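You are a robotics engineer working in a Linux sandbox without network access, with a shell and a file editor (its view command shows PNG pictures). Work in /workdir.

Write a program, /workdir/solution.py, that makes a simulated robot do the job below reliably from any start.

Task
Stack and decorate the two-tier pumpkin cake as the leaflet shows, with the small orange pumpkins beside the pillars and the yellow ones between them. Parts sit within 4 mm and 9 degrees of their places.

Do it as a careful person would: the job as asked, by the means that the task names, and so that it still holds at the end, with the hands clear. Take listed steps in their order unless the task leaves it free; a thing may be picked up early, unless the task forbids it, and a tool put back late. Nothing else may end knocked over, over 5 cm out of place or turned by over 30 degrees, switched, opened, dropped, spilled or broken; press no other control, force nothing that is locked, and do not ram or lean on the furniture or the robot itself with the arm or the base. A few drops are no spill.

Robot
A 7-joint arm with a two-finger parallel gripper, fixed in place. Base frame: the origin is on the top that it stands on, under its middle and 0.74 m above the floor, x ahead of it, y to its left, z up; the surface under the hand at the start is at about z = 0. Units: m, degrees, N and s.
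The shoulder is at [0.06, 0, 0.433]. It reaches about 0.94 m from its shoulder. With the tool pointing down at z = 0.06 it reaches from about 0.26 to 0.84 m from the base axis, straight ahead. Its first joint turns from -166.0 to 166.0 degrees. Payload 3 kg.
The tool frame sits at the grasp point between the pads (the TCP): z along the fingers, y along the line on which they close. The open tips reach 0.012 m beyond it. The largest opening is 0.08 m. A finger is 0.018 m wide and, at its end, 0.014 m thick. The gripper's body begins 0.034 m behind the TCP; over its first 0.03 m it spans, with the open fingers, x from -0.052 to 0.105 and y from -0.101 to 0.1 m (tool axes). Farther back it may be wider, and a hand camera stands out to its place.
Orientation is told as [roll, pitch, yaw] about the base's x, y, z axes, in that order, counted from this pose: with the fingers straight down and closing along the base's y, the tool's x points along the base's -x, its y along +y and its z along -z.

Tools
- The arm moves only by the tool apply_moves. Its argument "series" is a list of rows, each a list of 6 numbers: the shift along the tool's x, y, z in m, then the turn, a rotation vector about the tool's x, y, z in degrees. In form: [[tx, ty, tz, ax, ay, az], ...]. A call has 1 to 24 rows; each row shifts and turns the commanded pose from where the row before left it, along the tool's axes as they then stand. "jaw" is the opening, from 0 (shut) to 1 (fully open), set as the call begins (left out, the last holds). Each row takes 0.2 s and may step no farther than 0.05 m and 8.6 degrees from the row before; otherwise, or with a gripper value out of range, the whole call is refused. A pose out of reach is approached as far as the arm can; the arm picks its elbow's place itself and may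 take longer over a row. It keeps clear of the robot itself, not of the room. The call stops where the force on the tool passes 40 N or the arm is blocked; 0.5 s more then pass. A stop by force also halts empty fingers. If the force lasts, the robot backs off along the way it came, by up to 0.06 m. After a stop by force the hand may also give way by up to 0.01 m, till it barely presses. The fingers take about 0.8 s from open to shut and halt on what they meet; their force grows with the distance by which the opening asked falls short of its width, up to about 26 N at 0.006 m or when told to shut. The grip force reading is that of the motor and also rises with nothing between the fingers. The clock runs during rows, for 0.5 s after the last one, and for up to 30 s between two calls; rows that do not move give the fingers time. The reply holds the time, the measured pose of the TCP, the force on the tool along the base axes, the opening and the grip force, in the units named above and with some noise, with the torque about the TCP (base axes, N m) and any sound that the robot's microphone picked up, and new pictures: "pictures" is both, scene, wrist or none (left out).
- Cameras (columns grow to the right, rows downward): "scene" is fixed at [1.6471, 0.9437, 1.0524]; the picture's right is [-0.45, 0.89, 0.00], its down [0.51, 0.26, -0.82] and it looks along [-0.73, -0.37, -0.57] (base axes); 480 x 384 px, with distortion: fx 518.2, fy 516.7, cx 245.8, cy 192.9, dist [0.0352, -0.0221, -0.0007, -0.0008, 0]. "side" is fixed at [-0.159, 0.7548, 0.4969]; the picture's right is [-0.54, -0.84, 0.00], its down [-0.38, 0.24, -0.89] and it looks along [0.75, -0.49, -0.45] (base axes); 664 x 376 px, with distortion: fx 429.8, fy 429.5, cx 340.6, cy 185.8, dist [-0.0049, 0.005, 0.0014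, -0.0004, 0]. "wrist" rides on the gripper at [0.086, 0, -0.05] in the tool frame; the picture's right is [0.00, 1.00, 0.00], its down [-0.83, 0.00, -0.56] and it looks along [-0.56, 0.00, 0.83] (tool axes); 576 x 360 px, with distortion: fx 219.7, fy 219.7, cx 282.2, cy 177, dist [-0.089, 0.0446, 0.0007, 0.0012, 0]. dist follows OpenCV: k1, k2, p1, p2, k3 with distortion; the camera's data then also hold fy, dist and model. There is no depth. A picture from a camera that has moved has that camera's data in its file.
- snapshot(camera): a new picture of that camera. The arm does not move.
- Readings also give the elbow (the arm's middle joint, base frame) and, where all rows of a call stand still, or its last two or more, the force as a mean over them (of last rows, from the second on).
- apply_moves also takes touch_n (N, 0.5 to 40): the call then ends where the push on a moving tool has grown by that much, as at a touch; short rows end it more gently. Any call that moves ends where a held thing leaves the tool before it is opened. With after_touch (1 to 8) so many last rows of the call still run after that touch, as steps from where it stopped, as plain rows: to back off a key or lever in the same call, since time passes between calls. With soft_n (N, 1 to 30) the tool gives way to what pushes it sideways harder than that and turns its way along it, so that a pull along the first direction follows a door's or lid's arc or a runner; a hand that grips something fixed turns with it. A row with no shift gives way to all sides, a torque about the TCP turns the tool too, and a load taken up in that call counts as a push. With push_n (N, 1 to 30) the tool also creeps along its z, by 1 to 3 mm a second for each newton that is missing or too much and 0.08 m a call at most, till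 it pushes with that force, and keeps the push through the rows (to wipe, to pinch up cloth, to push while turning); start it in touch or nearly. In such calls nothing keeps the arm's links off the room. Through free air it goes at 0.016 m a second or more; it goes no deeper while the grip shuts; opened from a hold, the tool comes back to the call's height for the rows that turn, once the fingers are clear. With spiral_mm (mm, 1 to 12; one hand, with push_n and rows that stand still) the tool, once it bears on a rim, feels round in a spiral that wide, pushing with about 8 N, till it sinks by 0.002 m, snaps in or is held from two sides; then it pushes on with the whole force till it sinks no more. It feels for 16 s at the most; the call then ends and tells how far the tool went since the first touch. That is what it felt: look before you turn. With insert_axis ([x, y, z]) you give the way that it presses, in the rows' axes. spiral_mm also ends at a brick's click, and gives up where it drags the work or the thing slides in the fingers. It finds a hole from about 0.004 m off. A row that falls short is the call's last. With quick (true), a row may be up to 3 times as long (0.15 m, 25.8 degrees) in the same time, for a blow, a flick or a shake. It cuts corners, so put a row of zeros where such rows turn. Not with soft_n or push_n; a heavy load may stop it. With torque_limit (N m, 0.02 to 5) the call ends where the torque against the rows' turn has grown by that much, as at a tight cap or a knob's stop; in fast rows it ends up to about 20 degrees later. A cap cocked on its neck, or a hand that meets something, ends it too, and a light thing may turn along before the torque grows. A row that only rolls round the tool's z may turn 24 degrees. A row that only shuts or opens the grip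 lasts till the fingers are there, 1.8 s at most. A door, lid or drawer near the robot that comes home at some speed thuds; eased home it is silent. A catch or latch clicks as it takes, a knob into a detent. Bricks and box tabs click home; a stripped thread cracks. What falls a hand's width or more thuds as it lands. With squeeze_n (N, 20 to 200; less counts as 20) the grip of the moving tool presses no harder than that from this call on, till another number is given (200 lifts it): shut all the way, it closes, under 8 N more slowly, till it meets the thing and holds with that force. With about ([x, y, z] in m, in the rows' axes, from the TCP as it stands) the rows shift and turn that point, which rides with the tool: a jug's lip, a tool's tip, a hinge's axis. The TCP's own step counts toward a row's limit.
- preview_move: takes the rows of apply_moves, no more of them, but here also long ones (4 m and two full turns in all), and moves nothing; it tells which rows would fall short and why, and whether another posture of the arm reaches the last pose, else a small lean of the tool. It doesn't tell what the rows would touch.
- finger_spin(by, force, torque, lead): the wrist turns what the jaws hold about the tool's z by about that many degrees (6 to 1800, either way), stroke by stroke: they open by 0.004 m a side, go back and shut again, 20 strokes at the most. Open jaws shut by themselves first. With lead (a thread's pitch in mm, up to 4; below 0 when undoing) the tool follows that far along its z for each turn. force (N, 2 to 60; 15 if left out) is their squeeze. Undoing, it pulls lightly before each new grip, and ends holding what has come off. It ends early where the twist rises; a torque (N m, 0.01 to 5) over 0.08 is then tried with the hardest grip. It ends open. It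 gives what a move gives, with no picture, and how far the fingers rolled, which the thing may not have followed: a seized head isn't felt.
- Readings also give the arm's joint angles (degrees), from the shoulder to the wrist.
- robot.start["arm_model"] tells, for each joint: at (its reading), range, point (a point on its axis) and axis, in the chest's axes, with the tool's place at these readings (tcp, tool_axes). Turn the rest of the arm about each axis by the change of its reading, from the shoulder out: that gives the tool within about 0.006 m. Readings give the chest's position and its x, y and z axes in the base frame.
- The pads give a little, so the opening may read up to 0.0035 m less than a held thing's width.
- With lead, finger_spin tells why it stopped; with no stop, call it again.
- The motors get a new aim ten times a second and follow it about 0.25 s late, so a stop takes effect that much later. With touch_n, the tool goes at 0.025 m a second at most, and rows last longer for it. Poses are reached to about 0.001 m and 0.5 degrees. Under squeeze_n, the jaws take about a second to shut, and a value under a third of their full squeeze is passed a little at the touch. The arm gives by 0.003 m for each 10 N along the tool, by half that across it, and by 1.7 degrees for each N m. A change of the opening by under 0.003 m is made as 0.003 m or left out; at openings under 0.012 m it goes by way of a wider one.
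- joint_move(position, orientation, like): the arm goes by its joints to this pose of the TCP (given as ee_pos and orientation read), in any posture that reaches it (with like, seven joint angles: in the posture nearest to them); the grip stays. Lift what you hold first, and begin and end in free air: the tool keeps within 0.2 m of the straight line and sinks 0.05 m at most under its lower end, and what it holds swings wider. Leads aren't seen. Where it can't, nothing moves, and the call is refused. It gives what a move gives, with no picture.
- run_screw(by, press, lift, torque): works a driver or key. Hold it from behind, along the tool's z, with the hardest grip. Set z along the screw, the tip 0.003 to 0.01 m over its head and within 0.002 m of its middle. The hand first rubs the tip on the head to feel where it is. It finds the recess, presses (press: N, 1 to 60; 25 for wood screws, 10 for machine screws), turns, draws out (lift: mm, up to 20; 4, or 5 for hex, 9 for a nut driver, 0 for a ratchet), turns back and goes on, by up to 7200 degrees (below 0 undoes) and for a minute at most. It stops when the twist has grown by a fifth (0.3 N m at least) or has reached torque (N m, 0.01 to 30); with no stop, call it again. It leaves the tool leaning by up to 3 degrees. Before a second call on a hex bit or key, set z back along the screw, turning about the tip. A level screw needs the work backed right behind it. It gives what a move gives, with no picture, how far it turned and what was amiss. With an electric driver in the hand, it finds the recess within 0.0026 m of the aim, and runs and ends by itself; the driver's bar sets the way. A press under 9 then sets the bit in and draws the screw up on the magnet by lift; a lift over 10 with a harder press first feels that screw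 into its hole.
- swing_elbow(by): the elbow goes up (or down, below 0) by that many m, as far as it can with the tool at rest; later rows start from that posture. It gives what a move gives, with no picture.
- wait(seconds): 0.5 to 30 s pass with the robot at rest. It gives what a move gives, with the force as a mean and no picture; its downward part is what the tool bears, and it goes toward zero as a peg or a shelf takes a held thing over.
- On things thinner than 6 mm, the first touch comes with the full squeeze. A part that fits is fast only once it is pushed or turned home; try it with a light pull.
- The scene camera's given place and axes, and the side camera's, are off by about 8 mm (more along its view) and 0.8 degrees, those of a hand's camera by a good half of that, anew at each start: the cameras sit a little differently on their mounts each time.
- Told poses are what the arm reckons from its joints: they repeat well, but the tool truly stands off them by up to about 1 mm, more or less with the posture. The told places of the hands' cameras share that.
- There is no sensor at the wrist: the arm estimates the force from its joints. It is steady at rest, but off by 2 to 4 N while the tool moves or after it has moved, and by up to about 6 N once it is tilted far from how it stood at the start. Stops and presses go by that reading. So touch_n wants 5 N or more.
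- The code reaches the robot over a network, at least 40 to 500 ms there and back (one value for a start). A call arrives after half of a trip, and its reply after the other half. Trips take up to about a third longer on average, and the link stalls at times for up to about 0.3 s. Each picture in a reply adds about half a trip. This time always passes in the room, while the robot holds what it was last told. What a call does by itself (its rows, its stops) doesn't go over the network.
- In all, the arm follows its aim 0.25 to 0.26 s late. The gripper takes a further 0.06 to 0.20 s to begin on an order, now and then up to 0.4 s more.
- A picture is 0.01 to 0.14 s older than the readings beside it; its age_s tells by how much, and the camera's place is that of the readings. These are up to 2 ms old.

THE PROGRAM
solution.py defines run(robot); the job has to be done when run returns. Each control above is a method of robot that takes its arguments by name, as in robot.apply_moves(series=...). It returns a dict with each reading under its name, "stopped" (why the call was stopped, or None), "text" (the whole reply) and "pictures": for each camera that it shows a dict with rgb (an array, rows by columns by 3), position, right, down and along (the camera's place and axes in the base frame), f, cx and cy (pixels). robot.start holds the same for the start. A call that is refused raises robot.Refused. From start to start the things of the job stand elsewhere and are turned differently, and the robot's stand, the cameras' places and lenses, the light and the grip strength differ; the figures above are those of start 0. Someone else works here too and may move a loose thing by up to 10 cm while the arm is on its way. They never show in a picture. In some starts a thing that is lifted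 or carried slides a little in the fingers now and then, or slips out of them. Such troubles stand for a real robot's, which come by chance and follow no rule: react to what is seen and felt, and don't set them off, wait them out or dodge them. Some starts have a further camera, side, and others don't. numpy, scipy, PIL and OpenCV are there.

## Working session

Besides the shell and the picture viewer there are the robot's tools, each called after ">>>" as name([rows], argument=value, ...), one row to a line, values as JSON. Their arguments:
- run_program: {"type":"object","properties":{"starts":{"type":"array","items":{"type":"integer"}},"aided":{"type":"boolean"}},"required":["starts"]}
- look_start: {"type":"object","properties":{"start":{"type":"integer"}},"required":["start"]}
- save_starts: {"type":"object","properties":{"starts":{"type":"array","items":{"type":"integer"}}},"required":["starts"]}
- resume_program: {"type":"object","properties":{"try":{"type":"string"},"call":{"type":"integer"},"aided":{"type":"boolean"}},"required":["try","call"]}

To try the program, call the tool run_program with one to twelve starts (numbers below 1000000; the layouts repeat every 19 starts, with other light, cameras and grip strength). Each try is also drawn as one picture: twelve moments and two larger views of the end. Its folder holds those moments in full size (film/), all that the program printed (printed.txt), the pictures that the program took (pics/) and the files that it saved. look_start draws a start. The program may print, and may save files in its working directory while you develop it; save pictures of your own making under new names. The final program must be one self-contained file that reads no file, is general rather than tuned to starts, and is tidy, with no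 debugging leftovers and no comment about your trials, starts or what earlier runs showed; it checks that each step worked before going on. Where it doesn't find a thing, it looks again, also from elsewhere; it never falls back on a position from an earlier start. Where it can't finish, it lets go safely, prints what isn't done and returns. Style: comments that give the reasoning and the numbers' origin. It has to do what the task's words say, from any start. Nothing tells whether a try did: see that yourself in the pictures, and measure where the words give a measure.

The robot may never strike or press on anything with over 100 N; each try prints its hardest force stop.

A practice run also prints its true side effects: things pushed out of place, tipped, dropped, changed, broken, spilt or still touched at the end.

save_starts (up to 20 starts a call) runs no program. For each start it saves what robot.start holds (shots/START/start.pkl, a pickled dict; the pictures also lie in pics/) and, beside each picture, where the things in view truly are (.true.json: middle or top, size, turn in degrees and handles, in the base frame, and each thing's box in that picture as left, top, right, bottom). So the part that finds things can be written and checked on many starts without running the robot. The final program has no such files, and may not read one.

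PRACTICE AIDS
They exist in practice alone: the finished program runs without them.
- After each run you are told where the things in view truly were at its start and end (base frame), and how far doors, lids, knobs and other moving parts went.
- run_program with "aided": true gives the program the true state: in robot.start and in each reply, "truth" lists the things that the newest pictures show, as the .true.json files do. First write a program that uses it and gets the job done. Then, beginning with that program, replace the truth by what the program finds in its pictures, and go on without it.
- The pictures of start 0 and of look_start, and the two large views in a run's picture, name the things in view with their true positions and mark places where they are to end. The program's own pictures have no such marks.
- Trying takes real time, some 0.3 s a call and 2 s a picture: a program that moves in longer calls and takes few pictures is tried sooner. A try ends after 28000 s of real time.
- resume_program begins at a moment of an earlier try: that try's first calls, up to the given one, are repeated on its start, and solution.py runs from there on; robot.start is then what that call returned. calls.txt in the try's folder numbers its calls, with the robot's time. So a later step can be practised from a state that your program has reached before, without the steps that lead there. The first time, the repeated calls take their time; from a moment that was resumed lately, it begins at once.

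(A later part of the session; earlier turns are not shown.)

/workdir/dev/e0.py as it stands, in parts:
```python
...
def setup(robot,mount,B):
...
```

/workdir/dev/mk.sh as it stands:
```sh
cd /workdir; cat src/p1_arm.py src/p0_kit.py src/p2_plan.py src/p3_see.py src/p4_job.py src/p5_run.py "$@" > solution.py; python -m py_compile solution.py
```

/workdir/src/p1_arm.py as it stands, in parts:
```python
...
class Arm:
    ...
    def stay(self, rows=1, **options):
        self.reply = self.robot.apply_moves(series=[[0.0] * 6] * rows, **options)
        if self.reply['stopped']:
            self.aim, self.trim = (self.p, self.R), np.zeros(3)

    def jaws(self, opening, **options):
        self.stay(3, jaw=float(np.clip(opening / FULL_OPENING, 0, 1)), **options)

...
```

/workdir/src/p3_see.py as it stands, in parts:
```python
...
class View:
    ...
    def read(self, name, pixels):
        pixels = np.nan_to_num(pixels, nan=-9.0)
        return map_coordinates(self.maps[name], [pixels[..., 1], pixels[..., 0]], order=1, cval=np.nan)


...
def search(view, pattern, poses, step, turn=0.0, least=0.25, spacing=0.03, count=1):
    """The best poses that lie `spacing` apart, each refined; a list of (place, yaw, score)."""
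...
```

```bash
cd /workdir; cat src/p2_plan.py src/p3_see.py
```

```text
# ---------------------------------------------------------------------------- keeping clear

def shell(low, high, radius=0.0, pitch=0.012):
    """Balls (x, y, z, radius) over the faces of a box."""
    ticks = [np.linspace(a, b, int(np.ceil((b - a) / pitch)) + 1) for a, b in zip(low, high)]
    grid = np.stack(np.meshgrid(*ticks), axis=-1).reshape(-1, 3)
    grid = grid[(np.isclose(grid, low) | np.isclose(grid, high)).any(axis=1)]
    return np.c_[grid, np.full(len(grid), radius)]


# The hand in the tool's axes, from the robot's data and its pictures.
HAND = np.vstack([
    shell([-0.012, -0.092, -0.094], [0.012, 0.092, -0.046], 0.010, 0.016),      # body, front
    shell([-0.020, -0.092, -0.094], [0.020, 0.092, -0.070], 0.011, 0.020),      # body, back
    shell([-0.048, -0.016, -0.075], [-0.030, 0.016, -0.039], 0.004, 0.018),     # box opposite the camera
    shell([0.030, -0.004, -0.076], [0.074, 0.004, -0.054], 0.005),              # camera's bracket
    shell([0.076, -0.013, -0.078], [0.104, 0.013, -0.042], 0.004, 0.014),       # camera
    [[0, 0, z, 0.047] for z in (-0.125, -0.15, -0.18, -0.21, -0.245)],          # flange and wrist
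    [[-0.035, -0.035, -0.127, 0.026], [-0.05, -0.05, -0.125, 0.026]],           # the wrist's bump
    [[0, y, -0.112, 0.012] for y in (0.05, 0.07, 0.09)]])                       # cable
FINGER = np.vstack([shell([-0.008, 0.001, -0.006], [0.008, 0.013, 0.011], 0.001, 0.006),
                    shell([-0.0085, 0.009, -0.018], [0.0085, 0.017, -0.012], 0.002, 0.009),
                    shell([-0.0085, 0.012, -0.034], [0.0085, 0.024, -0.025], 0.002, 0.009)])

# The black plate that carries the robot overhangs the table; its post stands at the back left.
STAND = (np.array([-0.022, 0.0475, 0.0845]), np.eye(3), np.array([0.168, 0.1675, 0.0155]))
STAND_POST = (-0.15, 0.17, 0.04, 0.0, 1.0)


def hand_balls(opening):
    finger = FINGER + [0, opening / 2, 0, 0]
    return np.vstack([HAND, finger, finger * [1, -1, 1, 1]])


def posed(balls, p, R):
    return np.c_[balls[:, :3] @ R.T + p, balls[:, 3]]


def forearm_balls(points, axes):
    """The wrist joints, the plate along the forearm's side and the forearm."""
    wrist, along, side = points[4], axes[4], axes[5]
    balls = [(0, 0, 0.055), (0, 0.04, 0.056), (0, 0.078, 0.055), (0.05, 0.09, 0.04), (0.1, 0.08, 0.04),
             (0.15, 0.06, 0.045), (0.19, 0.02, 0.06), (0.24, 0, 0.06), (0.3, 0, 0.06)]
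    return np.array([[*(wrist - back * along + out * side), r] for back, out, r in balls]
                    + [[*(wrist + 0.045 * unit(points[6] - wrist)), 0.055]])


class Obstacles:
    """Upright drums (x, y, radius, bottom, top) and boxes (middle, axes, half sizes) over a floor."""

    def __init__(self, drums=(), boxes=(), floor=0.0):
        self.drums = np.array([STAND_POST, *drums], float)
        self.boxes, self.floor = [STAND, *boxes], floor

    def gap(self, balls):
        x, y, z, r = balls.T[:, :, None]
        cx, cy, radius, bottom, top = self.drums.T
        side, above = np.hypot(x - cx, y - cy) - radius, np.maximum(z - top, bottom - z)
        gaps = [(np.hypot(side.clip(0), above.clip(0)) + np.maximum(side, above).clip(None, 0) - r).min(),
                (z - r).min() - self.floor]
        for middle, axes, half in self.boxes:
            out = np.abs((balls[:, :3] - middle) @ axes) - half
            gaps.append((np.linalg.norm(out.clip(0), axis=1) + out.max(axis=1).clip(None, 0) - r[:, 0]).min())
        return min(gaps)


# One way of doing something: the tool's poses on it and the balls that ride with the tool at each.
Way = namedtuple('Way', 'cost poses balls note q', defaults=(None, None))


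class Planner:
    """Chooses among ways by their room to spare, and finds joint paths between them."""

    AMPLE = 0.012       # more room than this is no better: places are known to a few mm

    def __init__(self, arm):
        self.arm, self.kin = arm, Kinematics(arm.robot.start)

    def sound(self, q):
        """The room behind the robot is unseen, so the elbow stays over the base or ahead of it."""
        return q is not None and self.kin.margin(q) > 4 and q[1] > -10 and abs(q[2]) < 35

    def posture(self, p, R, seed=None):
        for start in self.kin.seeds(p, R) if seed is None else [seed]:
            q = self.kin.inverse(p, R, start)
            if self.sound(q):
                return q
        return None

    def arm_gap(self, q, obstacles):
        return obstacles.gap(forearm_balls(*self.kin.forward(q)[2:]))

    def best(self, ways, obstacles, least=0.001):
        """The cheapest way in reach, with its first posture; None if there is none."""
        ranked = []
        for way in ways:
            gap = self.AMPLE
            for (p, R), balls in zip(way.poses, way.balls):
                gap = min(gap, obstacles.gap(posed(balls, p, R)))
                if gap < least:
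                    break
            else:
                ranked.append(way._replace(cost=way.cost + 2 * (1 - gap / self.AMPLE) ** 2))
        best = None
        for way in sorted(ranked, key=lambda w: w.cost):
            if best and way.cost >= best.cost:
                break
            postures = []
            for p, R in way.poses:
                q = self.posture(p, R, postures[-1] if postures else None)
                if q is None or self.arm_gap(q, obstacles) < least + 0.003:
                    break
                postures.append(q)
            else:
                cramped = max(0.0, 1 - min(map(self.kin.margin, postures)) / 20)
                room = min(self.arm_gap(q, obstacles) for q in postures)
                cost = (way.cost + 0.5 * cramped ** 2 + 2 * max(0.0, 1 - room / (2 * self.AMPLE)) ** 2
                        + np.abs(postures[0] - self.arm.q).max() / 1500 + abs(postures[0][2]) / 150
                        + max(0.0, 20 - min(abs(q[5]) for q in postures)) / 100)
                if not best or cost < best.cost:
                    best = way._replace(cost=cost, q=postures[0])
        return best

    def gap_at(self, q, balls, obstacles):
        p, R, points, axes = self.kin.forward(q)
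        return obstacles.gap(np.vstack([posed(balls, p, R), forearm_balls(points, axes)]))

    def leg_is_free(self, qa, qb, balls, obstacles):
        """Joints move evenly; 20 mm of room is asked for, or nearly as much as the ends have."""
        need = min(0.02, min(self.gap_at(q, balls, obstacles) for q in (qa, qb)) - 0.002)
        steps = np.linspace(qa, qb, int(np.abs(qb - qa).max() / 3) + 6)
        return all(self.gap_at(q, balls, obstacles) >= need for q in steps[1:-1])

    def route(self, p, R, q, balls, obstacles):
        """Stops on the way to a pose: direct if free, else over ever higher points above both ends."""
        arm = self.arm

        def raised(place, tool, posture, z):
            if z < place[2] + 0.01:
                return []
            for out in (0.0, 0.05, 0.1, -0.05):
                via = at_height(place + out * heading(azimuth_of(place)), z)
                lifted = self.posture(via, tool, posture)
                if lifted is not None and self.gap_at(lifted, balls, obstacles) > 0.015:
                    return [(via, tool, lifted)]
            return []

        top = max(arm.p[2], p[2])
        for z in (0.0, top, top + 0.04, top + 0.08, top + 0.13, top + 0.19):
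            stops = raised(arm.p, arm.R, arm.q, z) + raised(p, R, q, z) + [(p, R, q)]
            postures = [arm.q] + [stop[2] for stop in stops]
            if all(self.leg_is_free(a, b, balls, obstacles) for a, b in zip(postures, postures[1:])):
                return stops
        raise Trouble('no free path for the arm')

    def swing(self, p, R, q, splits=2):
        """A joint move that the robot refuses as too wide is made in halves."""
        try:
            return self.arm.swing(p, R, q)
        except self.arm.robot.Refused as refusal:
            if not splits:
                raise Trouble(f'the arm refused a move ({refusal})')
        half = (self.arm.q + q) / 2
        return self.swing(*self.kin.forward(half)[:2], half, splits - 1) or self.swing(p, R, q, splits - 1)

    def travel(self, way, obstacles, balls=None):
        """Goes to the way's first pose; returns why it was stopped, or None."""
        balls = way.balls[0] if balls is None else balls
        for p, R, q in self.route(*way.poses[0], way.q, balls, obstacles):
            stopped = self.swing(p, R, q)
            if stopped:
                return stopped
        return None



# ------------------------------------------------------------------------------------ seeing

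def ramp(x, low, high):
    return np.clip((x - low) / (high - low), 0, 1)


def circle(radius, z, count=12):
    a = np.linspace(0, 2 * np.pi, count, endpoint=False)
    return np.c_[radius * np.cos(a), radius * np.sin(a), np.full(count, z)]


class View:
    """A picture as maps of colour and shade, blank where `hidden` (groups of balls) is in the way.

    Colours are judged by warmth, (R - B) / (R + B), which doesn't change with the light's
    strength: blue boards -0.3, white 0.05, icing 0.15, wood 0.3, sponge 0.5, sugar pumpkins 0.65.
    """

    def __init__(self, picture, mount=np.zeros(6), hidden=()):
        self.told = np.array(picture['position']), np.array([picture[k] for k in ('right', 'down', 'along')]).T
        self.focal, self.centre = np.array([picture['f'], picture['fy']]), np.array([picture['cx'], picture['cy']])
        self.distortion = np.array(picture['dist'], float)
        self.remount(mount)
        rgb = cv2.GaussianBlur(picture['rgb'].astype(np.float32), (0, 0), 0.6) + 2
        for balls in hidden:
            corners = (balls[:, None, :3] + balls[:, None, 3:] * np.vstack([self.axes.T, -self.axes.T])).reshape(-1, 3)
            outline = self.pixels(corners)
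            outline = cv2.convexHull(outline[np.isfinite(outline[:, 0])].astype(np.int32))
            cv2.fillConvexPoly(rgb, outline, (np.nan,) * 3)
        red, green, blue = np.moveaxis(rgb, 2, 0)
        grey, warmth = rgb.mean(axis=2), (red - blue) / (red + blue)
        neutral = ramp(warmth, -0.12, -0.04) * ramp(warmth, 0.28, 0.21)
        self.maps = {
            'blue': ramp(warmth, -0.05, -0.15), 'warm': ramp(warmth, 0.02, 0.14),
            'vivid': ramp(warmth, 0.40, 0.50), 'neutral': neutral,
            'pale': neutral * ramp(grey / np.nanpercentile(grey, 85), 0.5, 0.7),
            'red': ramp(green / red, 0.72, 0.60),               # orange 0.5, sponge 0.55, yellow 0.8
            'shade': -np.log(grey) / 0.5,                       # a hole is at least 0.5 darker in the log
            # Linear in the picture's values, so that a blurred edge stays in its place.
            'gloom': -grey, 'sugar': 0.6 * red - blue * 1.4, 'cinnamon': red - blue, 'bluish': blue - red,
            'sponge': red * 0.7 - green}

    def remount(self, mount):
        """`mount`: how far the camera sits off its told place and axes (rad), in its own axes."""
        origin, axes = self.told
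        self.origin, self.axes = origin + axes @ mount[:3], axes @ Rotation.from_rotvec(mount[3:]).as_matrix()

    def pixels(self, points):
        """Column and row; NaN behind the camera and far outside the lens's field."""
        local = (np.asarray(points) - self.origin) @ self.axes
        depth = np.where(local[..., 2] > 0.4 * np.linalg.norm(local, axis=-1), local[..., 2], np.nan)
        x, y = local[..., 0] / depth, local[..., 1] / depth
        k1, k2, p1, p2, k3 = self.distortion
        rr = x * x + y * y
        k = 1 + rr * (k1 + rr * (k2 + rr * k3))
        return np.stack([x * k + 2 * p1 * x * y + p2 * (rr + 2 * x * x),
                         y * k + p1 * (rr + 2 * y * y) + 2 * p2 * x * y], axis=-1) * self.focal + self.centre

    def read(self, name, pixels):
        pixels = np.nan_to_num(pixels, nan=-9.0)
        return map_coordinates(self.maps[name], [pixels[..., 1], pixels[..., 0]], order=1, cval=np.nan)


# A pattern is a list of terms: the map is to be higher by `enough` on the inner points than on the
# outer ones. A point is (x, y, z) from the thing's foot, and then, for the outlines of round things,
# an offset (level, upward) across the line of sight.
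Term = namedtuple('Term', 'map inner outer enough', defaults=(None, 1.0))


def across(z, radius, count=10):
    """Points on a circle that faces the camera."""
    return np.c_[np.zeros((count, 2)), np.full(count, z), circle(radius, 0, count)[:, :2]]


def along(heights, offsets=(0.0,)):
    """Points on an upright line, or to both sides of it."""
    return np.array([[0, 0, z, s, 0] for z in heights for s in offsets])


def match(view, pattern, poses):
    """How well the pattern fits at each pose (x, y, yaw), from 0 to 1: the product of its terms."""
    scores = np.ones(len(poses))

    def mean(name, points, poses):
        c, s = np.cos(np.radians(poses[:, 2:])), np.sin(np.radians(poses[:, 2:]))
        x, y, z = points[:, :3].T
        world = np.stack([poses[:, :1] + c * x - s * y, poses[:, 1:2] + s * x + c * y, z + 0 * c], axis=-1)
        if points.shape[1] == 5:
            sight = unit(world - view.origin)
            level = unit(np.cross(sight, UP) + 1e-9)
            world = world + points[:, 3:4] * level + points[:, 4:5] * np.cross(level, sight)
        values = view.read(name, view.pixels(world))
        seen = np.isfinite(values).sum(axis=1)
        return np.where(seen >= 0.3 * len(points), np.nansum(values, axis=1) / seen.clip(1), np.nan)

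    for name, inner, outer, enough in pattern:
        alive = np.flatnonzero(scores > 0.05)
        for some in np.array_split(alive, len(alive) // 4000 + 1):
            contrast = mean(name, inner, poses[some]) - (0 if outer is None else mean(name, outer, poses[some]))
            scores[some] *= np.tanh(1.5 * np.nan_to_num(contrast).clip(0) / enough) / np.tanh(1.5)
    return scores


def grid(middle, reach, step, yaws=(0.0,)):
    ticks = np.arange(-round(reach / step), round(reach / step) + 1) * step
    return np.stack(np.meshgrid(middle[0] + ticks, middle[1] + ticks, yaws), axis=-1).reshape(-1, 3)


def search(view, pattern, poses, step, turn=0.0, least=0.25, spacing=0.03, count=1):
    """The best poses that lie `spacing` apart, each refined; a list of (place, yaw, score)."""
    scores, found = match(view, pattern, poses), []
    while len(found) < count and len(scores) and scores.max() > 0.6 * least:
        pose = poses[scores.argmax()]
        scores[np.hypot(*(poses[:, :2] - pose[:2]).T) < spacing] = 0
        for fraction in (0.5, 0.25):
            near = grid(pose, 2 * fraction * step, fraction * step, pose[2] + np.unique(turn * fraction * np.arange(-2, 3)))
            fits = match(view, pattern, near)
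            pose = near[fits > 0.98 * fits.max() - 1e-9].mean(axis=0)
        if fits.max() > least:
            found.append((at_height(pose, 0), pose[2], fits.max()))
    return sorted(found, key=lambda f: -f[2])


def fit_edges(view, name, outline, spreads, span):
< truncated lines 302-321 >
...s=1)[seen] / 0.1
                           for s in np.diag(spreads)], axis=1)
        change, tolerance = np.zeros(len(x)), span
        for _ in range(8):
            weights = clear / (1 + ((offsets - slopes @ change) / tolerance) ** 2) ** 2 / 0.5 ** 2
            change = np.linalg.solve(slopes.T * weights @ slopes + np.eye(len(x)),
                                     slopes.T * weights @ offsets - x / spreads)
            tolerance = max(1.0, 0.7 * tolerance)
        x = x + change * spreads
    return x, np.mean(clear & (np.abs(offsets - slopes @ change) < 1.2))


def edge_normals(pixels, beside, beyond):
    """Outward normals, given a second pixel on each edge and one outside it."""
    normals = unit((beside - pixels) @ [[0, 1], [-1, 0]])
    return normals * np.sign((normals * (beyond - pixels)).sum(axis=1, keepdims=True))


COMPASS = circle(1, 0, 28)[:, :2]


def fit_body(view, name, cloud, moves, spread):
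    """The outline of a convex body, which may be off by `spread` along each of the vectors `moves`.

    Returns the shift, or None if the picture doesn't show that outline there in about its size.
    """
    pixels = view.pixels(cloud)
    if not np.isfinite(pixels).all():
        return None
    extremes = cloud[(pixels @ COMPASS.T).argmax(axis=0)]
    size = np.ptp(pixels, axis=0).min() / 2
    scale = view.focal[0] / np.linalg.norm(cloud.mean(axis=0) - view.origin)
    x, share = fit_edges(view, name, lambda x: (view.pixels(extremes + x[1:] @ moves) + x[0] * COMPASS, COMPASS),
                         [1.0] + [spread] * len(moves), np.clip(spread * scale, 2.0, max(2.5, size)))
    return x[1:] @ moves if share > 0.65 and abs(x[0]) < 0.8 + 0.15 * size else None


LEVEL = np.eye(3)[:2]


def fit_hole(view, middle, radius, spread=0.002):
    """A dark round hole near `middle`, at that height."""
    shift = fit_body(view, 'gloom', middle + circle(radius, 0, 72), LEVEL, spread)
    return None if shift is None else middle + shift


def find_hole(view, middle, radius, reach):
    pattern = [Term('shade', circle(0.4 * radius, middle[2], 5), circle(radius + 0.0018, middle[2]))]
    for place, _, _ in search(view, pattern, grid(middle, reach, radius / 2), radius / 2, least=0.55):
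        return fit_hole(view, at_height(place, middle[2]), radius)
    return None


# ------------------------------------------------------------------------- finding the things

def belly(kind):
    """The height of a pumpkin's middle in its holder, and half its height without the stem."""
    top = kind.top - (0.004 if kind is not LARGE else 0.0)
    return (kind.holder + top) / 2, (top - kind.holder) / 2


def part_cloud(kind):
    """What gives a part's outline, as it stands in its holder, and the map that shows it."""
    if kind is PILLAR:
        return 'gloom', circle(PILLAR_MOUTH, kind.top, 72)
    if kind is STICK:
        return 'cinnamon', np.vstack([circle(kind.radius, z, 48) for z in (kind.holder, kind.top)])
    middle, half = belly(kind)
    return 'sugar', np.vstack([circle(kind.radius * np.cos(a), middle + half * np.sin(a), 48)
                               for a in np.linspace(-1.5, 1.5, 25)])


def part_pattern(kind):
    if kind is PILLAR:
        shaft = np.linspace(0.05, 0.11, 4)
        return [Term('shade', circle(0.002, kind.top, 4), circle(0.0065, kind.top, 8)),
                Term('neutral', along(shaft), along(shaft, (-0.012, 0.012))),
                Term('blue', circle(0.016, kind.holder - 0.008, 8), None, 0.6)]
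    if kind is STICK:
        return [Term('warm', along((0.038, 0.044, 0.05), (-0.001, 0.001)), across(0.044, 0.011)),
                Term('blue', along((0.035, 0.045), (-0.008, 0.008)))]
    middle = belly(kind)[0]
    return [Term('vivid', across(middle, 0.65 * kind.radius), across(middle, 1.3 * kind.radius))]


def find_parts(view, kind, poses, count):
    """Parts of that shape in their holders; a list of (kind, place)."""
    name, cloud = part_cloud(kind)
    found = []
    for place, _, _ in search(view, part_pattern(kind), poses, 0.003, least=0.75, spacing=0.02, count=count + 2):
        shift = fit_body(view, name, cloud + place, LEVEL, 0.003)
        if shift is None or any(apart(place + shift, other) < 0.015 for _, other in found):
            continue
        if kind in (ORANGE, YELLOW):
            skin = view.pixels(place + shift + circle(0.008, belly(kind)[0] + 0.005))
            found.append((ORANGE if np.nanmedian(view.read('red', skin)) > 0.5 else YELLOW, place + shift))
        else:
            found.append((kind, place + shift))
    return found[:count]


def on_blue(view, poses):
    """The poses that have a blue board around them."""
    return poses[match(view, [Term('blue', circle(0.03, BOARD_TOP, 8))], poses) > 0.3]


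CAKE_PATTERN = [Term('pale', np.vstack([circle(r, CAKE_TOP) for r in (0.06, 0.095)]), circle(0.122, CAKE_TOP, 24)),
                Term('vivid', circle(0.115, 0.004, 24), None, 0.3)]     # the gold board shows on the near side
TIER_PATTERN = [Term('pale', circle(0.03, PEDESTAL_TOP + TIER_HEIGHT, 8)),
                Term('pale', circle(0.061, PEDESTAL_TOP + PLATE_THICKNESS, 16), circle(0.08, PEDESTAL_TOP, 16), 0.7),
                Term('blue', circle(0.09, 0.03, 16), None, 0.6)]


def cake_marks(filled):
    """The dark round marks of the large tier: (place, height, radius) of empty holes and pillar mouths."""
    return [(p, PILLAR_TOP, PILLAR_MOUTH) if p in filled else (p, CAKE_TOP, PILLAR_HOLE if p.kind is PILLAR else PICK_HOLE)
            for p in PLACES if p.kind is PILLAR or p not in filled]


def sight_marks(view, cake, filled, reach=0.004):
    """Where the picture shows those marks: {place: point}."""
    points = {place: find_hole(view, at_height(cake.hole(place), z), radius, reach) for place, z, radius in cake_marks(filled)}
    return {place: point for place, point in points.items() if point is not None}


def find_cake(view, near, reach, filled):
    """The large tier: roughly by its outline, then by its marks and the pumpkins on it."""
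    unturned = Disc(np.zeros(3), 0.0)
    marks = [(at_height(unturned.hole(place), z), radius) for place, z, radius in cake_marks(filled)]
    pattern = [Term('shade', np.vstack([p + circle(0.4 * r, 0, round(r / 0.0015)) for p, r in marks]),
                    np.vstack([p + circle(r + 0.002, 0, round(r / 0.001)) for p, r in marks]))]
    pumpkins = [unturned.hole(place) + 0.01 * UP for place in filled if place.kind is not PILLAR]
    if pumpkins:
        pattern.append(Term('vivid', np.vstack([p + circle(0.006, 0, 4) for p in pumpkins])))
    for rough, _, _ in search(view, CAKE_PATTERN[:1], grid(near, reach, 0.008), 0.008, least=0.5):
        for middle, yaw, _ in search(view, pattern, grid(rough, 0.015, 0.003, np.arange(0, 360, 4)), 0.003, 4):
            seen = sight_marks(view, Disc(middle, yaw), filled, 0.006)
            if len(seen) >= 3:
                fit = least_squares(lambda x: np.ravel([(Disc(at_height(x, 0), x[2]).hole(place) - p)[:2] * 1e3
                                                        for place, p in seen.items()]), [*middle[:2], yaw], loss='soft_l1')
                return Disc(at_height(fit.x, 0), fit.x[2])
    return None


def find_tier(view, near, reach):
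    """The small tier on its pedestal, seen from above: roughly by its plate, then by its hole."""
    for rough, _, _ in search(view, TIER_PATTERN, grid(near, reach, 0.008), 0.008, least=0.7):
        hole = find_hole(view, at_height(rough, PEDESTAL_TOP + TIER_HEIGHT), PICK_HOLE, 0.014)
        return None if hole is None else at_height(hole, 0)
    return None


def calibrate(views, cakes, filled):
    """The camera's mount and the cake's pose that explain the marks in all views, and the misfit.

    `cakes`: the cake as each view shows it. The mount is told to about 5 mm and 0.5 degrees, each
    pose is off by about 0.4 mm on its own, and a mark is found to 0.15 pixels.
    """
    sightings = []
    for view, cake in zip(views, cakes):
        marks = sight_marks(view, cake._replace(yaw=cakes[0].yaw + wrap(cake.yaw - cakes[0].yaw, 120)), filled, 0.007)
        sightings.append((list(marks), [p[2] for p in marks.values()], view.pixels(list(marks.values()))))

    def errors(x):
        disc, parts = Disc(at_height(x[6:8], 0), x[8]), [x[:3] / 0.005, x[3:6] / 0.008, x[9:] / 0.0004]
        for view, (places, heights, pixels), own in zip(views, sightings, x[9:].reshape(-1, 3)):
            view.remount(x[:6])
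            points = np.array([at_height(disc.hole(p), z) for p, z in zip(places, heights)])
            parts.append((view.pixels(points + own) - pixels).ravel() / 0.15)
        return np.concatenate(parts)

    x = np.r_[np.zeros(6), cakes[0].middle[:2], cakes[0].yaw, np.zeros(3 * len(views))]
    fit = least_squares(errors, x, x_scale=np.r_[[0.001] * 8, 0.3, [0.001] * 3 * len(views)], loss='soft_l1', f_scale=2)
    return fit.x[:6], Disc(at_height(fit.x[6:8], 0), fit.x[8]), np.percentile(np.abs(fit.fun), 85)



def fit_tier(view, middle, axis, squashed=0.0):
    """The small tier seen from the side, by its layers, within 5 mm and 6 degrees of the guess.

    Returns the middle of its underside, its axis and the share of its height lost in a grip, or None.
    """
    to_camera = view.origin - middle
    front = unit(to_camera - (to_camera @ axis) * axis)
    frame = np.array([front, np.cross(axis, front), axis])
    tangent = np.arccos(min(1.0, TIER_RADIUS / (to_camera @ front)))
    # (angle from the front, height, 1 or -1 where the edge faces up or down and 0 on the silhouette)
    edges = np.array([(a, z, s) for z, s in CREAM_EDGES for a in 0.8 * tangent * np.linspace(-1, 1, 7)]
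                     + [(s * tangent, z, 0) for z in SPONGE_HEIGHTS for s in (-1, 1)])
    angle, height, upward = edges.T[:, :, None]
    radial = np.c_[np.cos(angle), np.sin(angle), 0 * angle]
    steps = 0, np.where(upward, np.cross(UP, radial), UP), np.where(upward, upward * UP, radial)
    span = max(2.0, 0.004 * view.focal[0] / (np.linalg.norm(to_camera) - TIER_RADIUS / 2))

    def axes(x):
        return Rotation.from_rotvec([x[3], x[4], 0]).as_matrix().T @ frame

    def outline(x):
        points = TIER_RADIUS * radial + (height - (squashed + x[5]) * (height - TIER_HEIGHT / 2)) * UP
        pixels, beside, beyond = (view.pixels(guess + x[:3] + (points + 0.001 * step) @ axes(x)) for step in steps)
        return pixels, edge_normals(pixels, beside, beyond)

    best, least = None, 0.75
    for guess in middle + 0.004 * np.vstack([np.zeros(3), frame[::-1], -frame[::-1]]):
        x, share = fit_edges(view, 'sponge', outline, [0.004] * 3 + [0.08] * 2 + [0.001 + squashed / 4], span)
        if share > least:
            best, least = (guess + x[:3], axes(x)[2], squashed + x[5]), share
    return best


def board_edges(margin, count):
    """Points `margin` outside the tier board's edges, from its pedestal, and their outward normals."""
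    (x0, y0), (x1, y1) = TIER_BOARD
    xs, ys = np.linspace(x0 + 0.02, x1 - 0.02, count), np.linspace(y0 + 0.02, y1 - 0.02, count)
    rows = np.array([(x, y, 0, 0, s, 0) for y, s in ((y0, -1), (y1, 1)) for x in xs]
                    + [(x, y, 0, s, 0, 0) for x, s in ((x0, -1), (x1, 1)) for y in ys])
    return rows[:, :3] + margin * rows[:, 3:] + BOARD_TOP * UP, rows[:, 3:]


def find_board(view, near):
    """The pedestal's place, and the azimuth from there toward the pillars' end of the board."""
    pattern = [Term('blue', board_edges(-0.012, 10)[0], board_edges(0.016, 10)[0])]
    for middle, yaw, _ in search(view, pattern, grid(near, 0.016, 0.008, np.arange(0, 360, 4)), 0.008, 4, least=0.6):
        points, normals = board_edges(0.0, 14)
        facing = normals @ turned('z', yaw).T @ (view.origin - middle) > (points * normals).sum(axis=1)
        points[facing, 2] = 0.0         # where the board's side shows, the blue ends on the table

        def outline(x):
            pixels, beside, beyond = (view.pixels(middle + at_height(x, 0) + (points + step) @ turned('z', yaw + x[2]).T)
                                      for step in (0, 0.001 * np.cross(normals, UP), 0.001 * normals))
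            return pixels, edge_normals(pixels, beside, beyond)

        x, share = fit_edges(view, 'bluish', outline, [0.005, 0.005, 2.0], 6.0)
        if share > 0.6:
            return Pose(middle + at_height(x, 0), yaw + x[2])
    return None


def on_leaflet(across, up):
    """Points on the leaflet's face, from the middle of its lower edge; it leans back along x."""
    return np.array([[s * np.sin(np.radians(LEAFLET_LEAN)), y, s * np.cos(np.radians(LEAFLET_LEAN))]
                     for y in across for s in up])


def find_leaflet(view, middle, near=None, least=0.8):
    """The middle of the leaflet's lower edge and its yaw. It is white on wood and faces the cake."""
    half, heights = LEAFLET_SIZE[0] / 2, np.linspace(0.02, 0.16, 6)
    row = np.linspace(-half + 0.02, half - 0.02, 16)
    pattern = [Term('neutral', on_leaflet(row, [0.014]), on_leaflet(row, [0]) - [0.014, 0, 0]),
               Term('neutral', on_leaflet([0.014 - half, half - 0.014], heights),
                    on_leaflet([-0.016 - half, half + 0.016], heights))]
    if near:
        poses = grid(near.middle, 0.036, 0.012, near.yaw + np.arange(-8, 9, 4))
    else:
        poses = grid(middle, 0.33, 0.012, np.arange(-32, 33, 4))
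        poses[:, 2] += azimuth_of(poses[:, :2].T - middle[:2, None])
    for foot, yaw, _ in search(view, pattern, poses, 0.012, 4, least=least):
        return Pose(foot, yaw)
    return None


def blue_patches(view, middle):
    """The two boards that flank the cake, each as the points of the table that it covers."""
    poses = grid(middle, 0.5, 0.02)
    side = round(len(poses) ** 0.5)
    blue = view.read('blue', view.pixels(poses + BOARD_TOP * UP)).reshape(side, side) > 0.5
    count, labels = cv2.connectedComponents(cv2.dilate(blue.astype(np.uint8), np.ones((2, 2))))
    patches = [poses[((labels == label) & blue).ravel()] for label in range(1, count)]
    patches = [p for p in patches if len(p) > 25 and apart(p.mean(axis=0), middle) < 0.45]
    return sorted(patches, key=len)[-2:]


def stands_in(view, kind, hole):
    """Whether the picture shows the part where it is when fully sunk into that hole."""
    rise = hole[2] - kind.sunk - kind.foot
    if kind is PILLAR:
        return find_hole(view, at_height(hole, kind.top + rise), PILLAR_MOUTH, 0.003) is not None
    if kind is STICK:
        heights = kind.top + rise - np.array([0.003, 0.008, 0.013])
        pattern = [Term('shade', along(heights, (-0.001, 0.001)), along(heights, (-0.008, 0.008)))]
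    else:
        middle = belly(kind)[0] + rise
        pattern = [Term('vivid', across(middle, 0.65 * kind.radius), None),
                   Term('sugar', across(middle, 0.75 * kind.radius), across(middle, 1.3 * kind.radius), 40.0)]
    return bool(search(view, pattern, grid(hole, 0.002, 0.002), 0.001, least=0.7))
```

```bash
cd /workdir; cat dev/debug.py dev/e0.py dev/e.py dev/ser.py dev/data.py dev/ed.py; ls runs | tail -30
```

```text
# ---- development wrapper (not part of the final program)
import pickle, sys, time, traceback, warnings
np.set_printoptions(suppress=True, precision=1, linewidth=200)
_log = open('log.txt', 'w'); _all = open('all.txt', 'w'); _S = dict(n=0, calls=0, job=None, truth={})
def L(*a):
    j = _S['job']; print('%5.0f c%d' % (j.arm.reply['clock'], _S['calls']), *a, file=_log, flush=True)
class _Counted:
    def __init__(s, r): s._r = r; s.start = r.start; s.Refused = r.Refused
    def __getattr__(s, n):
        f = getattr(s._r, n)
        def g(**k):
            r = f(**k); _S['calls'] += 1
            if n != 'snapshot': print(_S['calls'], n[:5], len(k.get('series', [])), 'jaw %.4f' % (k['jaw'] * .08) if 'jaw' in k else '', r['clock'], r['ee_pos'], r['orientation'], r['contact_force'], r['grip_width'], r['grip_force'], (r.get('stopped') or '')[:40], file=_all, flush=True)
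            if r.get('stopped'): L('   STOP', n, r['stopped'][:70], r.get('contact_force'))
            for key in ('sound', 'sounds'):
                if r.get(key): L('   SOUND', r[key])
            return r
        return g
_pic = Arm.picture
def _picture(self):
    pic = _pic(self); f = sys._getframe(1); names = []
    while f: names.append(f.f_code.co_name); f = f.f_back
    tag = [n for n in names if n not in ('view', 'look_at', 'w', '<genexpr>', '<lambda>')][0].replace('_', '')
    j = _S['job']; d = dict(pic); del d['rgb']
    d.update(ee_pos=self.p, R=self.R, truth=self.reply.get('truth'), w=self.width, tag=tag, mount=j.mount, png=cv2.imencode('.png', pic['rgb'])[1],
             held=j.held and ((j.held.kind.name, j.held.tip, j.held.axis) if isinstance(j.held, Grip) else tuple(j.held)))
    pickle.dump(d, open(f"s{_S['n']:03d}_{tag}.pkl", 'wb')); _S['n'] += 1; _S['now'] = d['truth'] or []
    for t in _S['now']:
        if t['name'] in ('large cake tier', 'cake leaflet', 'tier board', 'decoration board', 'small cake tier'):
            o = _S['truth'].get(t['name']); _S['truth'][t['name']] = t
            if o and t['name'] != 'small cake tier' and (np.abs(np.array(o['centre']) - t['centre']).max() > 0.0015 or abs(wrap(o['yaw'] - t['yaw'])) > 1.5):
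                L('   CHANGE', t['name'], o['centre'], o['yaw'], '->', t['centre'], t['yaw'])
    return pic
Arm.picture = _picture
_NM = {'pillar': 'cake pillar', 'orange pumpkin': 'small sugar pumpkin', 'yellow pumpkin': 'small sugar pumpkin', 'large pumpkin': 'large sugar pumpkin', 'cinnamon stick': 'cinnamon stick'}
def _near(kind, p):
    c = [t for t in _S.get('now', []) if t['name'] == _NM[kind.name]]
    return min(c, key=lambda t: np.linalg.norm(np.array(t['centre']) - p)) if c else None
def _inhand(j):
    g = j.held; k = g.kind; m = j.arm.p + j.arm.R @ (g.tip + g.axis * (k.top - k.foot) / 2); t = _near(k, m)
    return t and (j.arm.R.T @ (t['centre'] - m) * 1e3, t['tilt'])
def _tier(j):
    t = _S['truth'].get('small cake tier'); return t and (t['centre'], t['yaw'], t['tilt'])
def _placed(j, r, place):
    h = j.table.cake.hole(place) if place.ring else at_height(j.table.cake.middle, 0.2); t = _near(place.kind, h)
    return t and ((t['centre'] - h)[:2] * 1e3, t['foot_top_z'], t['tilt'])
_after = dict(
    glance=lambda j, r: (j.table.cake, j.table.leaflet), overview=lambda j, r: (j.table.cake.middle * 1e3, j.table.leaflet.middle * 1e3, [len(p) for p in j.table.patches]),
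    calibrate=lambda j, r: (j.mount * 1e3, j.table.cake.middle * 1e3, round(j.table.cake.yaw, 1)), locate_cake=lambda j, r: (j.table.cake.middle * 1e3, round(j.table.cake.yaw, 1)),
    look_at_boards=lambda j, r: ([k.name for k in j.missing()], len(j.table.waiting), j.table.tier is not None, 'pics', _S['n']),
    pick=lambda j, r, k: (k.name, j.arm.width, np.round(j.arm.q)), come_over=lambda j, r, p: (_inhand(j), np.round(j.arm.q)), enters=lambda j, r, *a: r or None or 'MISS',
    set_in=_placed, measure_tier=lambda j, r: ((j.table.tier - j.table.board.middle) * 1e3, round(j.table.board.yaw, 1), _tier(j)),
    sight_held_tier=lambda j, r: (j.held.middle * 1e3, j.held.axis * 57.3, round(j.held.offset), j.arm.width, j.arm.squeeze, _tier(j), np.round(j.arm.q)),
    stack_tier=lambda j, r: _tier(j), put_back=lambda j, r: '', back_off=lambda j, r: '')
def _wrap(name, after):
    f = getattr(Job, name)
    def w(self, *a, **k):
        try: r = f(self, *a, **k)
        except Trouble as e:
            if not getattr(e, 'told', 0): e.told = 1; L('TROUBLE in', name, e, 'pic', _S['n'] - 1); print('TROUBLE', name, e)
            raise
        try: s = after(self, r, *a)
        except Exception as e: s = repr(e)
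        if s is not True: L(name, *(s if isinstance(s, tuple) else [s]))
        return r
    setattr(Job, name, w)
for _n, _a in _after.items():
    if hasattr(Job, _n): _wrap(_n, _a)
def run(robot):
    _S['job'] = job = Job(_Counted(robot)); t0 = time.process_time()
    job.run(); L('END cpu %.0f' % (time.process_time() - t0))
for _n in ('PILLAR', 'ORANGE', 'YELLOW', 'LARGE', 'STICK'): _S[globals()[_n].name] = _n
Kind.__repr__ = lambda k: _S[k.name]
def _save(name):
    f = getattr(Job, name)
    def w(self, *a):
        with np.printoptions(precision=7, threshold=99999, suppress=True):
            open(f"state{_S['calls']:03d}_{name}.txt", 'w').write(repr(dict(table=vars(self.table), mount=self.mount, calibrated=self.calibrated, held=self.held, origin=self.origin)))
        return f(self, *a)
    setattr(Job, name, w)
for _n in ('add_part', 'stack_tier', 'take_tier', 'set_in', 'survey', 'sight_held_tier'): _save(_n)
def restore(robot, text):
    _S['job'] = job = Job(_Counted(robot)); s = eval(text, dict(globals(), array=np.array))
    vars(job.table).update(s.pop('table')); vars(job).update(s); return job
def tr(robot, name='small cake tier'):
    for c in ('wrist', 'scene'):
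        o = [t for t in robot.snapshot(camera=c)['truth'] if t['name'] == name]
        if o: return o[0]
def scoop_pose(T,az,reach,height,pitch):
    R=sideways(az,pitch); return at_height(T+reach*heading(az),height)+R@[0,0.04,0.005],R
def setup(robot,mount,B):
    arm=Arm(robot); az=azimuth_of(-arm.R[:,2]); e=heading(az); B=np.array(B); _S['job']=Job(robot); _S['job'].arm=arm
    def rep(tag,sq=0.0):
        pic=_pic(arm); t=[t for t in arm.reply['truth'] if t['name']=='small cake tier'][0]
        a=np.radians(t['tilt']); ax=np.cos(a)*UP-np.sin(a)*e; c=t['centre']-0.021*ax
        f=fit_tier(View(pic,np.array(mount)/1e3,[posed(b,arm.p,arm.R) for b in finger_balls(arm.width)]),c,ax,sq)
        if f: c,ax=f[:2]
        d=c-B; h=arm.p-arm.R@[0,arm.width/2,0.005]; pitch=np.degrees(np.arcsin(-arm.R[2,2]))
        print(tag,'' if f else 'nofit','al %.1f z %.1f tilt %.1f'%(-d@e*1e3,d[2]*1e3,np.degrees(np.arcsin(-ax@e))),'| heel %.1f %.1f p %.1f'%((h-B)@e*1e3,h[2]*1e3,pitch),'rel %.1f'%(np.linalg.norm(h-c-((h-c)@ax)*ax)*1e3),arm.force,arm.width,arm.squeeze,t['yaw'])
    return arm,az,e,rep,(lambda *s: scoop_pose(B,az,*s))
def series(robot,arm,w,n=22,**k):
    arm.reply=robot.apply_moves(series=[[0.0003,0,0,0,0,0]],jaw=w/0.08,**k); t0=arm.reply['clock']; out=['%.1f/%.1f'%(arm.width*1e3,arm.squeeze)]; ims=[]
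    for i in range(n):
        r=robot.snapshot(camera='wrist'); im=r['pictures']['wrist']['rgb']; ims.append(im[235:300:2,170:420]); 
        t=[t for t in r['truth'] if t['name']=='small cake tier'][0]
        out.append('%d,%d'%(t['centre'][1]*1e3+.5,t['tilt']))
    arm.stay(); out.append('%.1f/%.1f'%(arm.width*1e3,arm.squeeze)); print(w,*out,'dt %.2f'%((arm.reply['clock']-t0-0.8)/n)); cv2.imwrite('ser%d.png'%(w*1e4),np.vstack(ims)[...,::-1])
def run(robot):
    arm=Arm(robot)
    for d in (0.0008,0.0012,0.0016,0.002,0.0025):
        arm.jaws(0.076); w=0.072; arm.jaws(w); out=['%.1f'%(arm.width*1e3)]
        for i in range(4):
            w-=d; t0=arm.reply['clock']; arm.jaws(w); a=arm.width; t=arm.reply['clock']-t0; arm.stay(3); out.append('%.1f>%.1f,%.1f(%.1f)'%(w*1e3,a*1e3,arm.width*1e3,t))
        print(d,*out)
import pickle,sys,cv2,numpy as np
log=pickle.load(open(f'/workdir/runs/{sys.argv[1]}/ser.pkl','rb'))
ref=log[0][2][0].astype(np.float32); w0=log[0][1]
def pos(im):
    # the upper finger's grey base, right side
    T=ref[285:325,385:435]; r=cv2.matchTemplate(im.astype(np.float32)[285:325,330:460],T,cv2.TM_SQDIFF)[0]; i=r.argmin(); i=min(max(i,1),len(r)-2)
    return i+0.5*(r[i-1]-r[i+1])/(r[i-1]-2*r[i]+r[i+1])
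x0=pos(ref); xs=[pos(l[2][-1])-x0 for l in log[1:]]; ws=[l[1]-w0 for l in log[1:]]; k=np.dot(xs,ws)/np.dot(xs,xs)
for w,we,ims,dt in log[1:]: print(w,'dt %.2f'%dt,' '.join('%.1f'%((w0+k*(pos(i)-x0))*1e3) for i in ims),'| %.1f'%(we*1e3))
cv2.imwrite('/workdir/dev/a.png',cv2.rectangle(log[0][2][0][...,::-1].copy(),(385,285),(435,325),(0,0,255)))
import pickle,glob,cv2,numpy as np
from mont import *
def files(s,tag='*'): return sorted(glob.glob(f'/workdir/runs/06[56]_start{s}/s???_{tag}.pkl'))
def load(f):
    d=pickle.load(open(f,'rb')); d['rgb']=cv2.imdecode(d['png'],1); return d
def shots(s,tag='*'): return [load(f) for f in files(s,tag)]
def start(s): return pickle.load(open(f'/workdir/shots/{s}/start.pkl','rb'))
def bgr(d): return d['rgb'][...,::-1].copy()
def rs(run,n):
    d=load(glob.glob(f'/workdir/runs/{run}/s{n:03d}_*.pkl')[0]); return d
def show(items,n=3,k=1):
    ims=[]
    for run,i in items:
        d=rs(run,i); im=up(bgr(d),k) if k!=1 else bgr(d); cv2.putText(im,f"{run} {i} {d['tag']}",(2,14),0,0.5,(0,0,255),1); ims.append(im)
    mont(ims,n)
class Ed:
    def __init__(s,n): s.p=f'/workdir/src/{n}.py'; s.s=open(s.p).read()
    def __call__(s,a,b):
        assert s.s.count(a)==1,(s.s.count(a),a)
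        s.s=s.s.replace(a,b); open(s.p,'w').write(s.s)
    def between(s,a,b,new):
        i=s.s.index(a); j=s.s.index(b,i) if b else len(s.s); s.s=s.s[:i]+new+s.s[j:]; open(s.p,'w').write(s.s)
081_start11
081_start9
082_start9
083_start9
084_start0
084_start9
085_start0
086_start0
087_start0
088_start0
089_start0
090_start0
091_start0
092_start0
092_start11
092_start12
092_start2
092_start5
092_start9
093_start0
094_start0
095_start0
096_start0
097_start0
098_start0
099_start11
100_start0
101_start11
102_start11
103_start11
```

```bash
cd /workdir; cat >> dev/e0.py <<'EOF'
class Mon:
    """finger position from snapshots"""
    def __init__(s,robot,arm):
        s.r,s.arm=robot,arm; s.ref=s.im(); s.w0=arm.width; s.x0=s.pos(s.ref); s.k=None
    def im(s): return s.r.snapshot(camera='wrist')['pictures']['wrist']['rgb'].astype(np.float32)
    def pos(s,im):
        r=cv2.matchTemplate(im[285:325,330:460],s.ref[285:325,385:435],cv2.TM_SQDIFF)[0]; i=min(max(r.argmin(),1),len(r)-2)
        return i+0.5*(r[i-1]-r[i+1])/(r[i-1]-2*r[i]+r[i+1])
    def cal(s,w):
        s.arm.jaws(w); s.arm.stay(); s.k=(s.arm.width-s.w0)/(s.pos(s.im())-s.x0)
    def close(s,w,n=8):
        a=s.arm; a.reply=s.r.apply_moves(series=[[0.0002,0,0,0,0,0]],jaw=w/0.08); st=a.reply['stopped']; o=['%.1f/%.1f'%(a.width*1e3,a.squeeze)]
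        o+=['%.1f'%((s.w0+s.k*(s.pos(s.im())-s.x0))*1e3) for i in range(n)]
        a.reply=s.r.apply_moves(series=[[-0.0002,0,0,0,0,0]]); print('ask %.1f:'%(w*1e3),*o,'| %.1f/%.1f'%(a.width*1e3,a.squeeze),(st or '')[:20],(a.reply['stopped'] or '')[:20])
EOF
grep -h "calibrate\|measure_tier" runs/092_start{11,9,12,5}/log.txt; for s in 11 9 12 5; do python - <<EOF
import glob,re
f=sorted(glob.glob('/workdir/runs/092_start$s/state*_sight_held_tier.txt'))
if f:
    t=open(f[0]).read(); print($s,f[0][-30:],re.search(r"'board': Pose\(middle=array\((.*?)\)",t).group(1),re.search(r"'mount': array\((.*?)\)",t,re.S).group(1))
else: print($s,'none')
EOF
done
```

```text
   26 c10 calibrate [ 2.5  1.  -0.4  1.7 -0.7  5.6] [465.1 253.8   0. ] 269.9
  473 c251 measure_tier [ 0.3 -0.2  0. ] 101.4 ([0.781, 0.246, 0.073], -169.0, 0)
  498 c262 measure_tier [-4.7  6.1  0. ] 101.4 ([0.776, 0.253, 0.073], -167.0, 0)
   21 c10 calibrate [  1.1   6.8  -2.2 -11.5   8.3  10.3] [ 474.2 -184.1    0. ] 225.0
  378 c243 measure_tier [0.  0.4 0. ] 41.4 ([0.657, -0.397, 0.073], 131.0, 0)
  399 c254 measure_tier [4.1 8.  0. ] 41.4 ([0.661, -0.389, 0.073], 131.0, 0)
  459 c285 TROUBLE in measure_tier the small tier is not on its pedestal pic 46
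  495 c302 TROUBLE in measure_tier the small tier is not on its pedestal pic 54
  529 c319 TROUBLE in measure_tier the small tier is not on its pedestal pic 62
   27 c10 calibrate [-1.6  4.2 -0.8 -6.5  6.1 -4.8] [465.  204.8   0. ] 149.9
  439 c238 measure_tier [ 0.  -0.3  0. ] 89.3 ([0.766, 0.165, 0.073], 179.0, 0)
  463 c249 measure_tier [-3.2  7.   0. ] 89.2 ([0.762, 0.173, 0.073], -179.0, 0)
   25 c10 calibrate [ 3.7 -4.  -0.4 -1.6 10.4  9.7] [463.9 254.8   0. ] 149.8
  406 c245 measure_tier [0.2 0.1 0. ] 91.1 ([0.775, 0.211, 0.073], -179.0, 0)
  428 c255 measure_tier [-3.8  6.7  0. ] 91.2 ([0.771, 0.217, 0.073], -178.0, 0)
  515 c300 TROUBLE in measure_tier the small tier is not on its pedestal pic 47
  550 c315 TROUBLE in measure_tier the small tier is not on its pedestal pic 54
  583 c330 TROUBLE in measure_tier the small tier is not on its pedestal pic 61
11 1/state276_sight_held_tier.txt [0.7802379, 0.2449401, 0.       ] [ 0.0025307,  0.0010084, -0.0004442,  0.0017099, -0.0007495,  0.0055937]
9 none
12 2/state264_sight_held_tier.txt [0.7655608, 0.1654158, 0.       ] [-0.001591 ,  0.0041666, -0.0008458, -0.0065098,  0.0061451, -0.0047765]
5 5/state269_sight_held_tier.txt [0.7733857, 0.2106912, 0.       ] [ 0.0036576, -0.0039624, -0.0004067, -0.0016421,  0.0103737,  0.0096961]
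```

```bash
cd /workdir; cat > dev/e.py <<'EOF'
def run(robot):
    arm,az,e,rep,S=setup(robot,[2.5,1,-0.4,1.7,-0.7,5.6],[0.781,0.246,0])
    rep('before'); m=Mon(robot,arm); m.cal(0.060)
    for cyc in range(3):
        for w in (0.0505,0.0484,0.0454): m.close(w)
        m.close(0.0461); rep('closed',0.16); arm.jaws(0.060)
EOF
sh dev/mk.sh dev/debug.py dev/e0.py dev/e.py
```

```text
(no output)
```

>>> resume_program(try="092_start11", call=273, aided=true)

```text
start 11: the program ran to its end; ended at 627 s after 131 calls; force stops 0; side effects: cake upper broken; picture: runs/104_start11/film.png
truly, at the start (base frame, m): cake pillar middle [0.687, 0.38, 0.07], turned -169.0 degrees; cake pillar middle [0.751, 0.393, 0.07], turned -169.0 degrees; cake pillar middle [0.814, 0.406, 0.07], turned -169.0 degrees; small sugar pumpkin middle [0.223, 0.401, 0.036], turned -174.0 degrees; small sugar pumpkin middle [0.158, 0.394, 0.036], turned -174.0 degrees; small sugar pumpkin middle [0.165, 0.329, 0.036], turned -174.0 degrees; small sugar pumpkin middle [0.23, 0.336, 0.036], turned -174.0 degrees; small sugar pumpkin middle [0.093, 0.387, 0.036], turned -174.0 degrees; small sugar pumpkin middle [0.1, 0.322, 0.036], turned -174.0 degrees; small cake tier middle [0.781, 0.246, 0.073], turned -169.0 degrees; large sugar pumpkin middle [0.215, 0.239, 0.041], turned -174.0 degrees; cinnamon stick middle [0.13, 0.23, 0.032], turned -174.0 degrees; large cake tier middle [0.465, 0.255, 0.039], turned -180.0 degrees; cake leaflet middle [0.449, -0.026, 0.133], turned 178.0 degrees
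truly, at the end (base frame, m): cake pillar middle [0.465, 0.21, 0.07], turned -46.0 degrees; cake pillar middle [0.505, 0.278, 0.07], turned -113.0 degrees; cake pillar middle [0.426, 0.278, 0.07], turned -121.0 degrees; small sugar pumpkin middle [0.465, 0.174, 0.08], turned 6.0 degrees; small sugar pumpkin middle [0.536, 0.214, 0.08], turned 81.0 degrees; small sugar pumpkin middle [0.394, 0.295, 0.08], turned 172.0 degrees; small sugar pumpkin middle [0.465, 0.336, 0.08], turned -164.0 degrees; small sugar pumpkin middle [0.536, 0.295, 0.08], turned 147.0 degrees; small sugar pumpkin middle [0.394, 0.214, 0.08], turned 66.0 degrees; small cake tier middle [0.819, 0.176, 0.053], turned -172.0 degrees; large sugar pumpkin middle [0.215, 0.239, 0.041], turned -174.0 degrees; cinnamon stick middle [0.13, 0.23, 0.032], turned -174.0 degrees; tier board middle [0.774, 0.281, 0.026], turned -169.0 degrees; large cake tier middle [0.465, 0.255, 0.039], turned -180.0 degrees; cake leaflet middle [0.449, -0.026, 0.133], turned 178.0 degrees
before  al -4.6 z 57.9 tilt 9.6 | heel 47.3 64.5 p 17.8 rel 43.3 [ 4.1 -0.6 -0.8] 0.08 0.2 -166.0
ask 50.5: 50.8/3.5 48.5 48.8 48.5 48.0 47.5 47.8 47.5 47.9 | 50.4/2.2  stopped in row 1: th
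ask 48.4: 48.2/3.2 44.9 44.6 44.9 44.9 44.7 45.0 44.7 44.8 | 48.2/3.6 stopped in row 1: th 
ask 45.4: 45.6/0.9 42.2 38.6 41.4 41.4 41.5 41.4 41.5 41.6 | 45.2/0.2 stopped in row 1: th 
ask 46.1: 45.2/0.0 41.6 41.5 41.5 41.5 41.5 41.6 41.6 41.6 | 45.2/0.0  
closed  al 73.1 z 32.7 tilt 21.2 | heel 41.3 80.3 p 18.2 rel 123.9 [ 3.6 -0.6 -1.3] 0.0452 0.1 -172.0
ask 50.5: 50.2/0.1 46.9 46.7 46.8 46.5 47.0 46.7 46.8 46.7 | 50.2/0.0  
ask 48.4: 50.2/0.0 46.5 46.5 46.6 46.6 46.7 47.1 46.9 46.8 | 50.2/0.0  
ask 45.4: 45.2/0.1 41.6 41.6 41.5 41.6 41.5 41.5 41.5 41.5 | 45.2/0.0  
ask 46.1: 45.2/0.0 41.6 41.4 41.5 41.4 41.5 41.6 41.4 41.6 | 45.2/0.0  
closed  al 73.0 z 32.7 tilt 21.1 | heel 41.3 80.3 p 18.2 rel 123.8 [ 3.8 -0.6 -1.3] 0.0452 0.1 -172.0
ask 50.5: 50.2/0.1 46.7 46.7 46.8 47.0 46.4 46.5 46.8 46.7 | 50.2/0.1  
ask 48.4: 50.2/0.0 47.0 46.6 46.6 46.7 47.0 46.6 46.9 46.5 | 50.2/0.0  
ask 45.4: 45.2/0.1 41.5 41.6 41.6 41.6 41.5 41.5 41.5 41.4 | 45.2/0.1  
ask 46.1: 45.2/0.1 41.5 41.4 41.5 41.5 41.4 41.5 41.6 41.4 | 45.2/0.1  
closed  al 73.0 z 32.7 tilt 21.0 | heel 41.3 80.3 p 18.2 rel 123.9 [ 4.  -0.7 -1.6] 0.0452 0.0 -172.0
```

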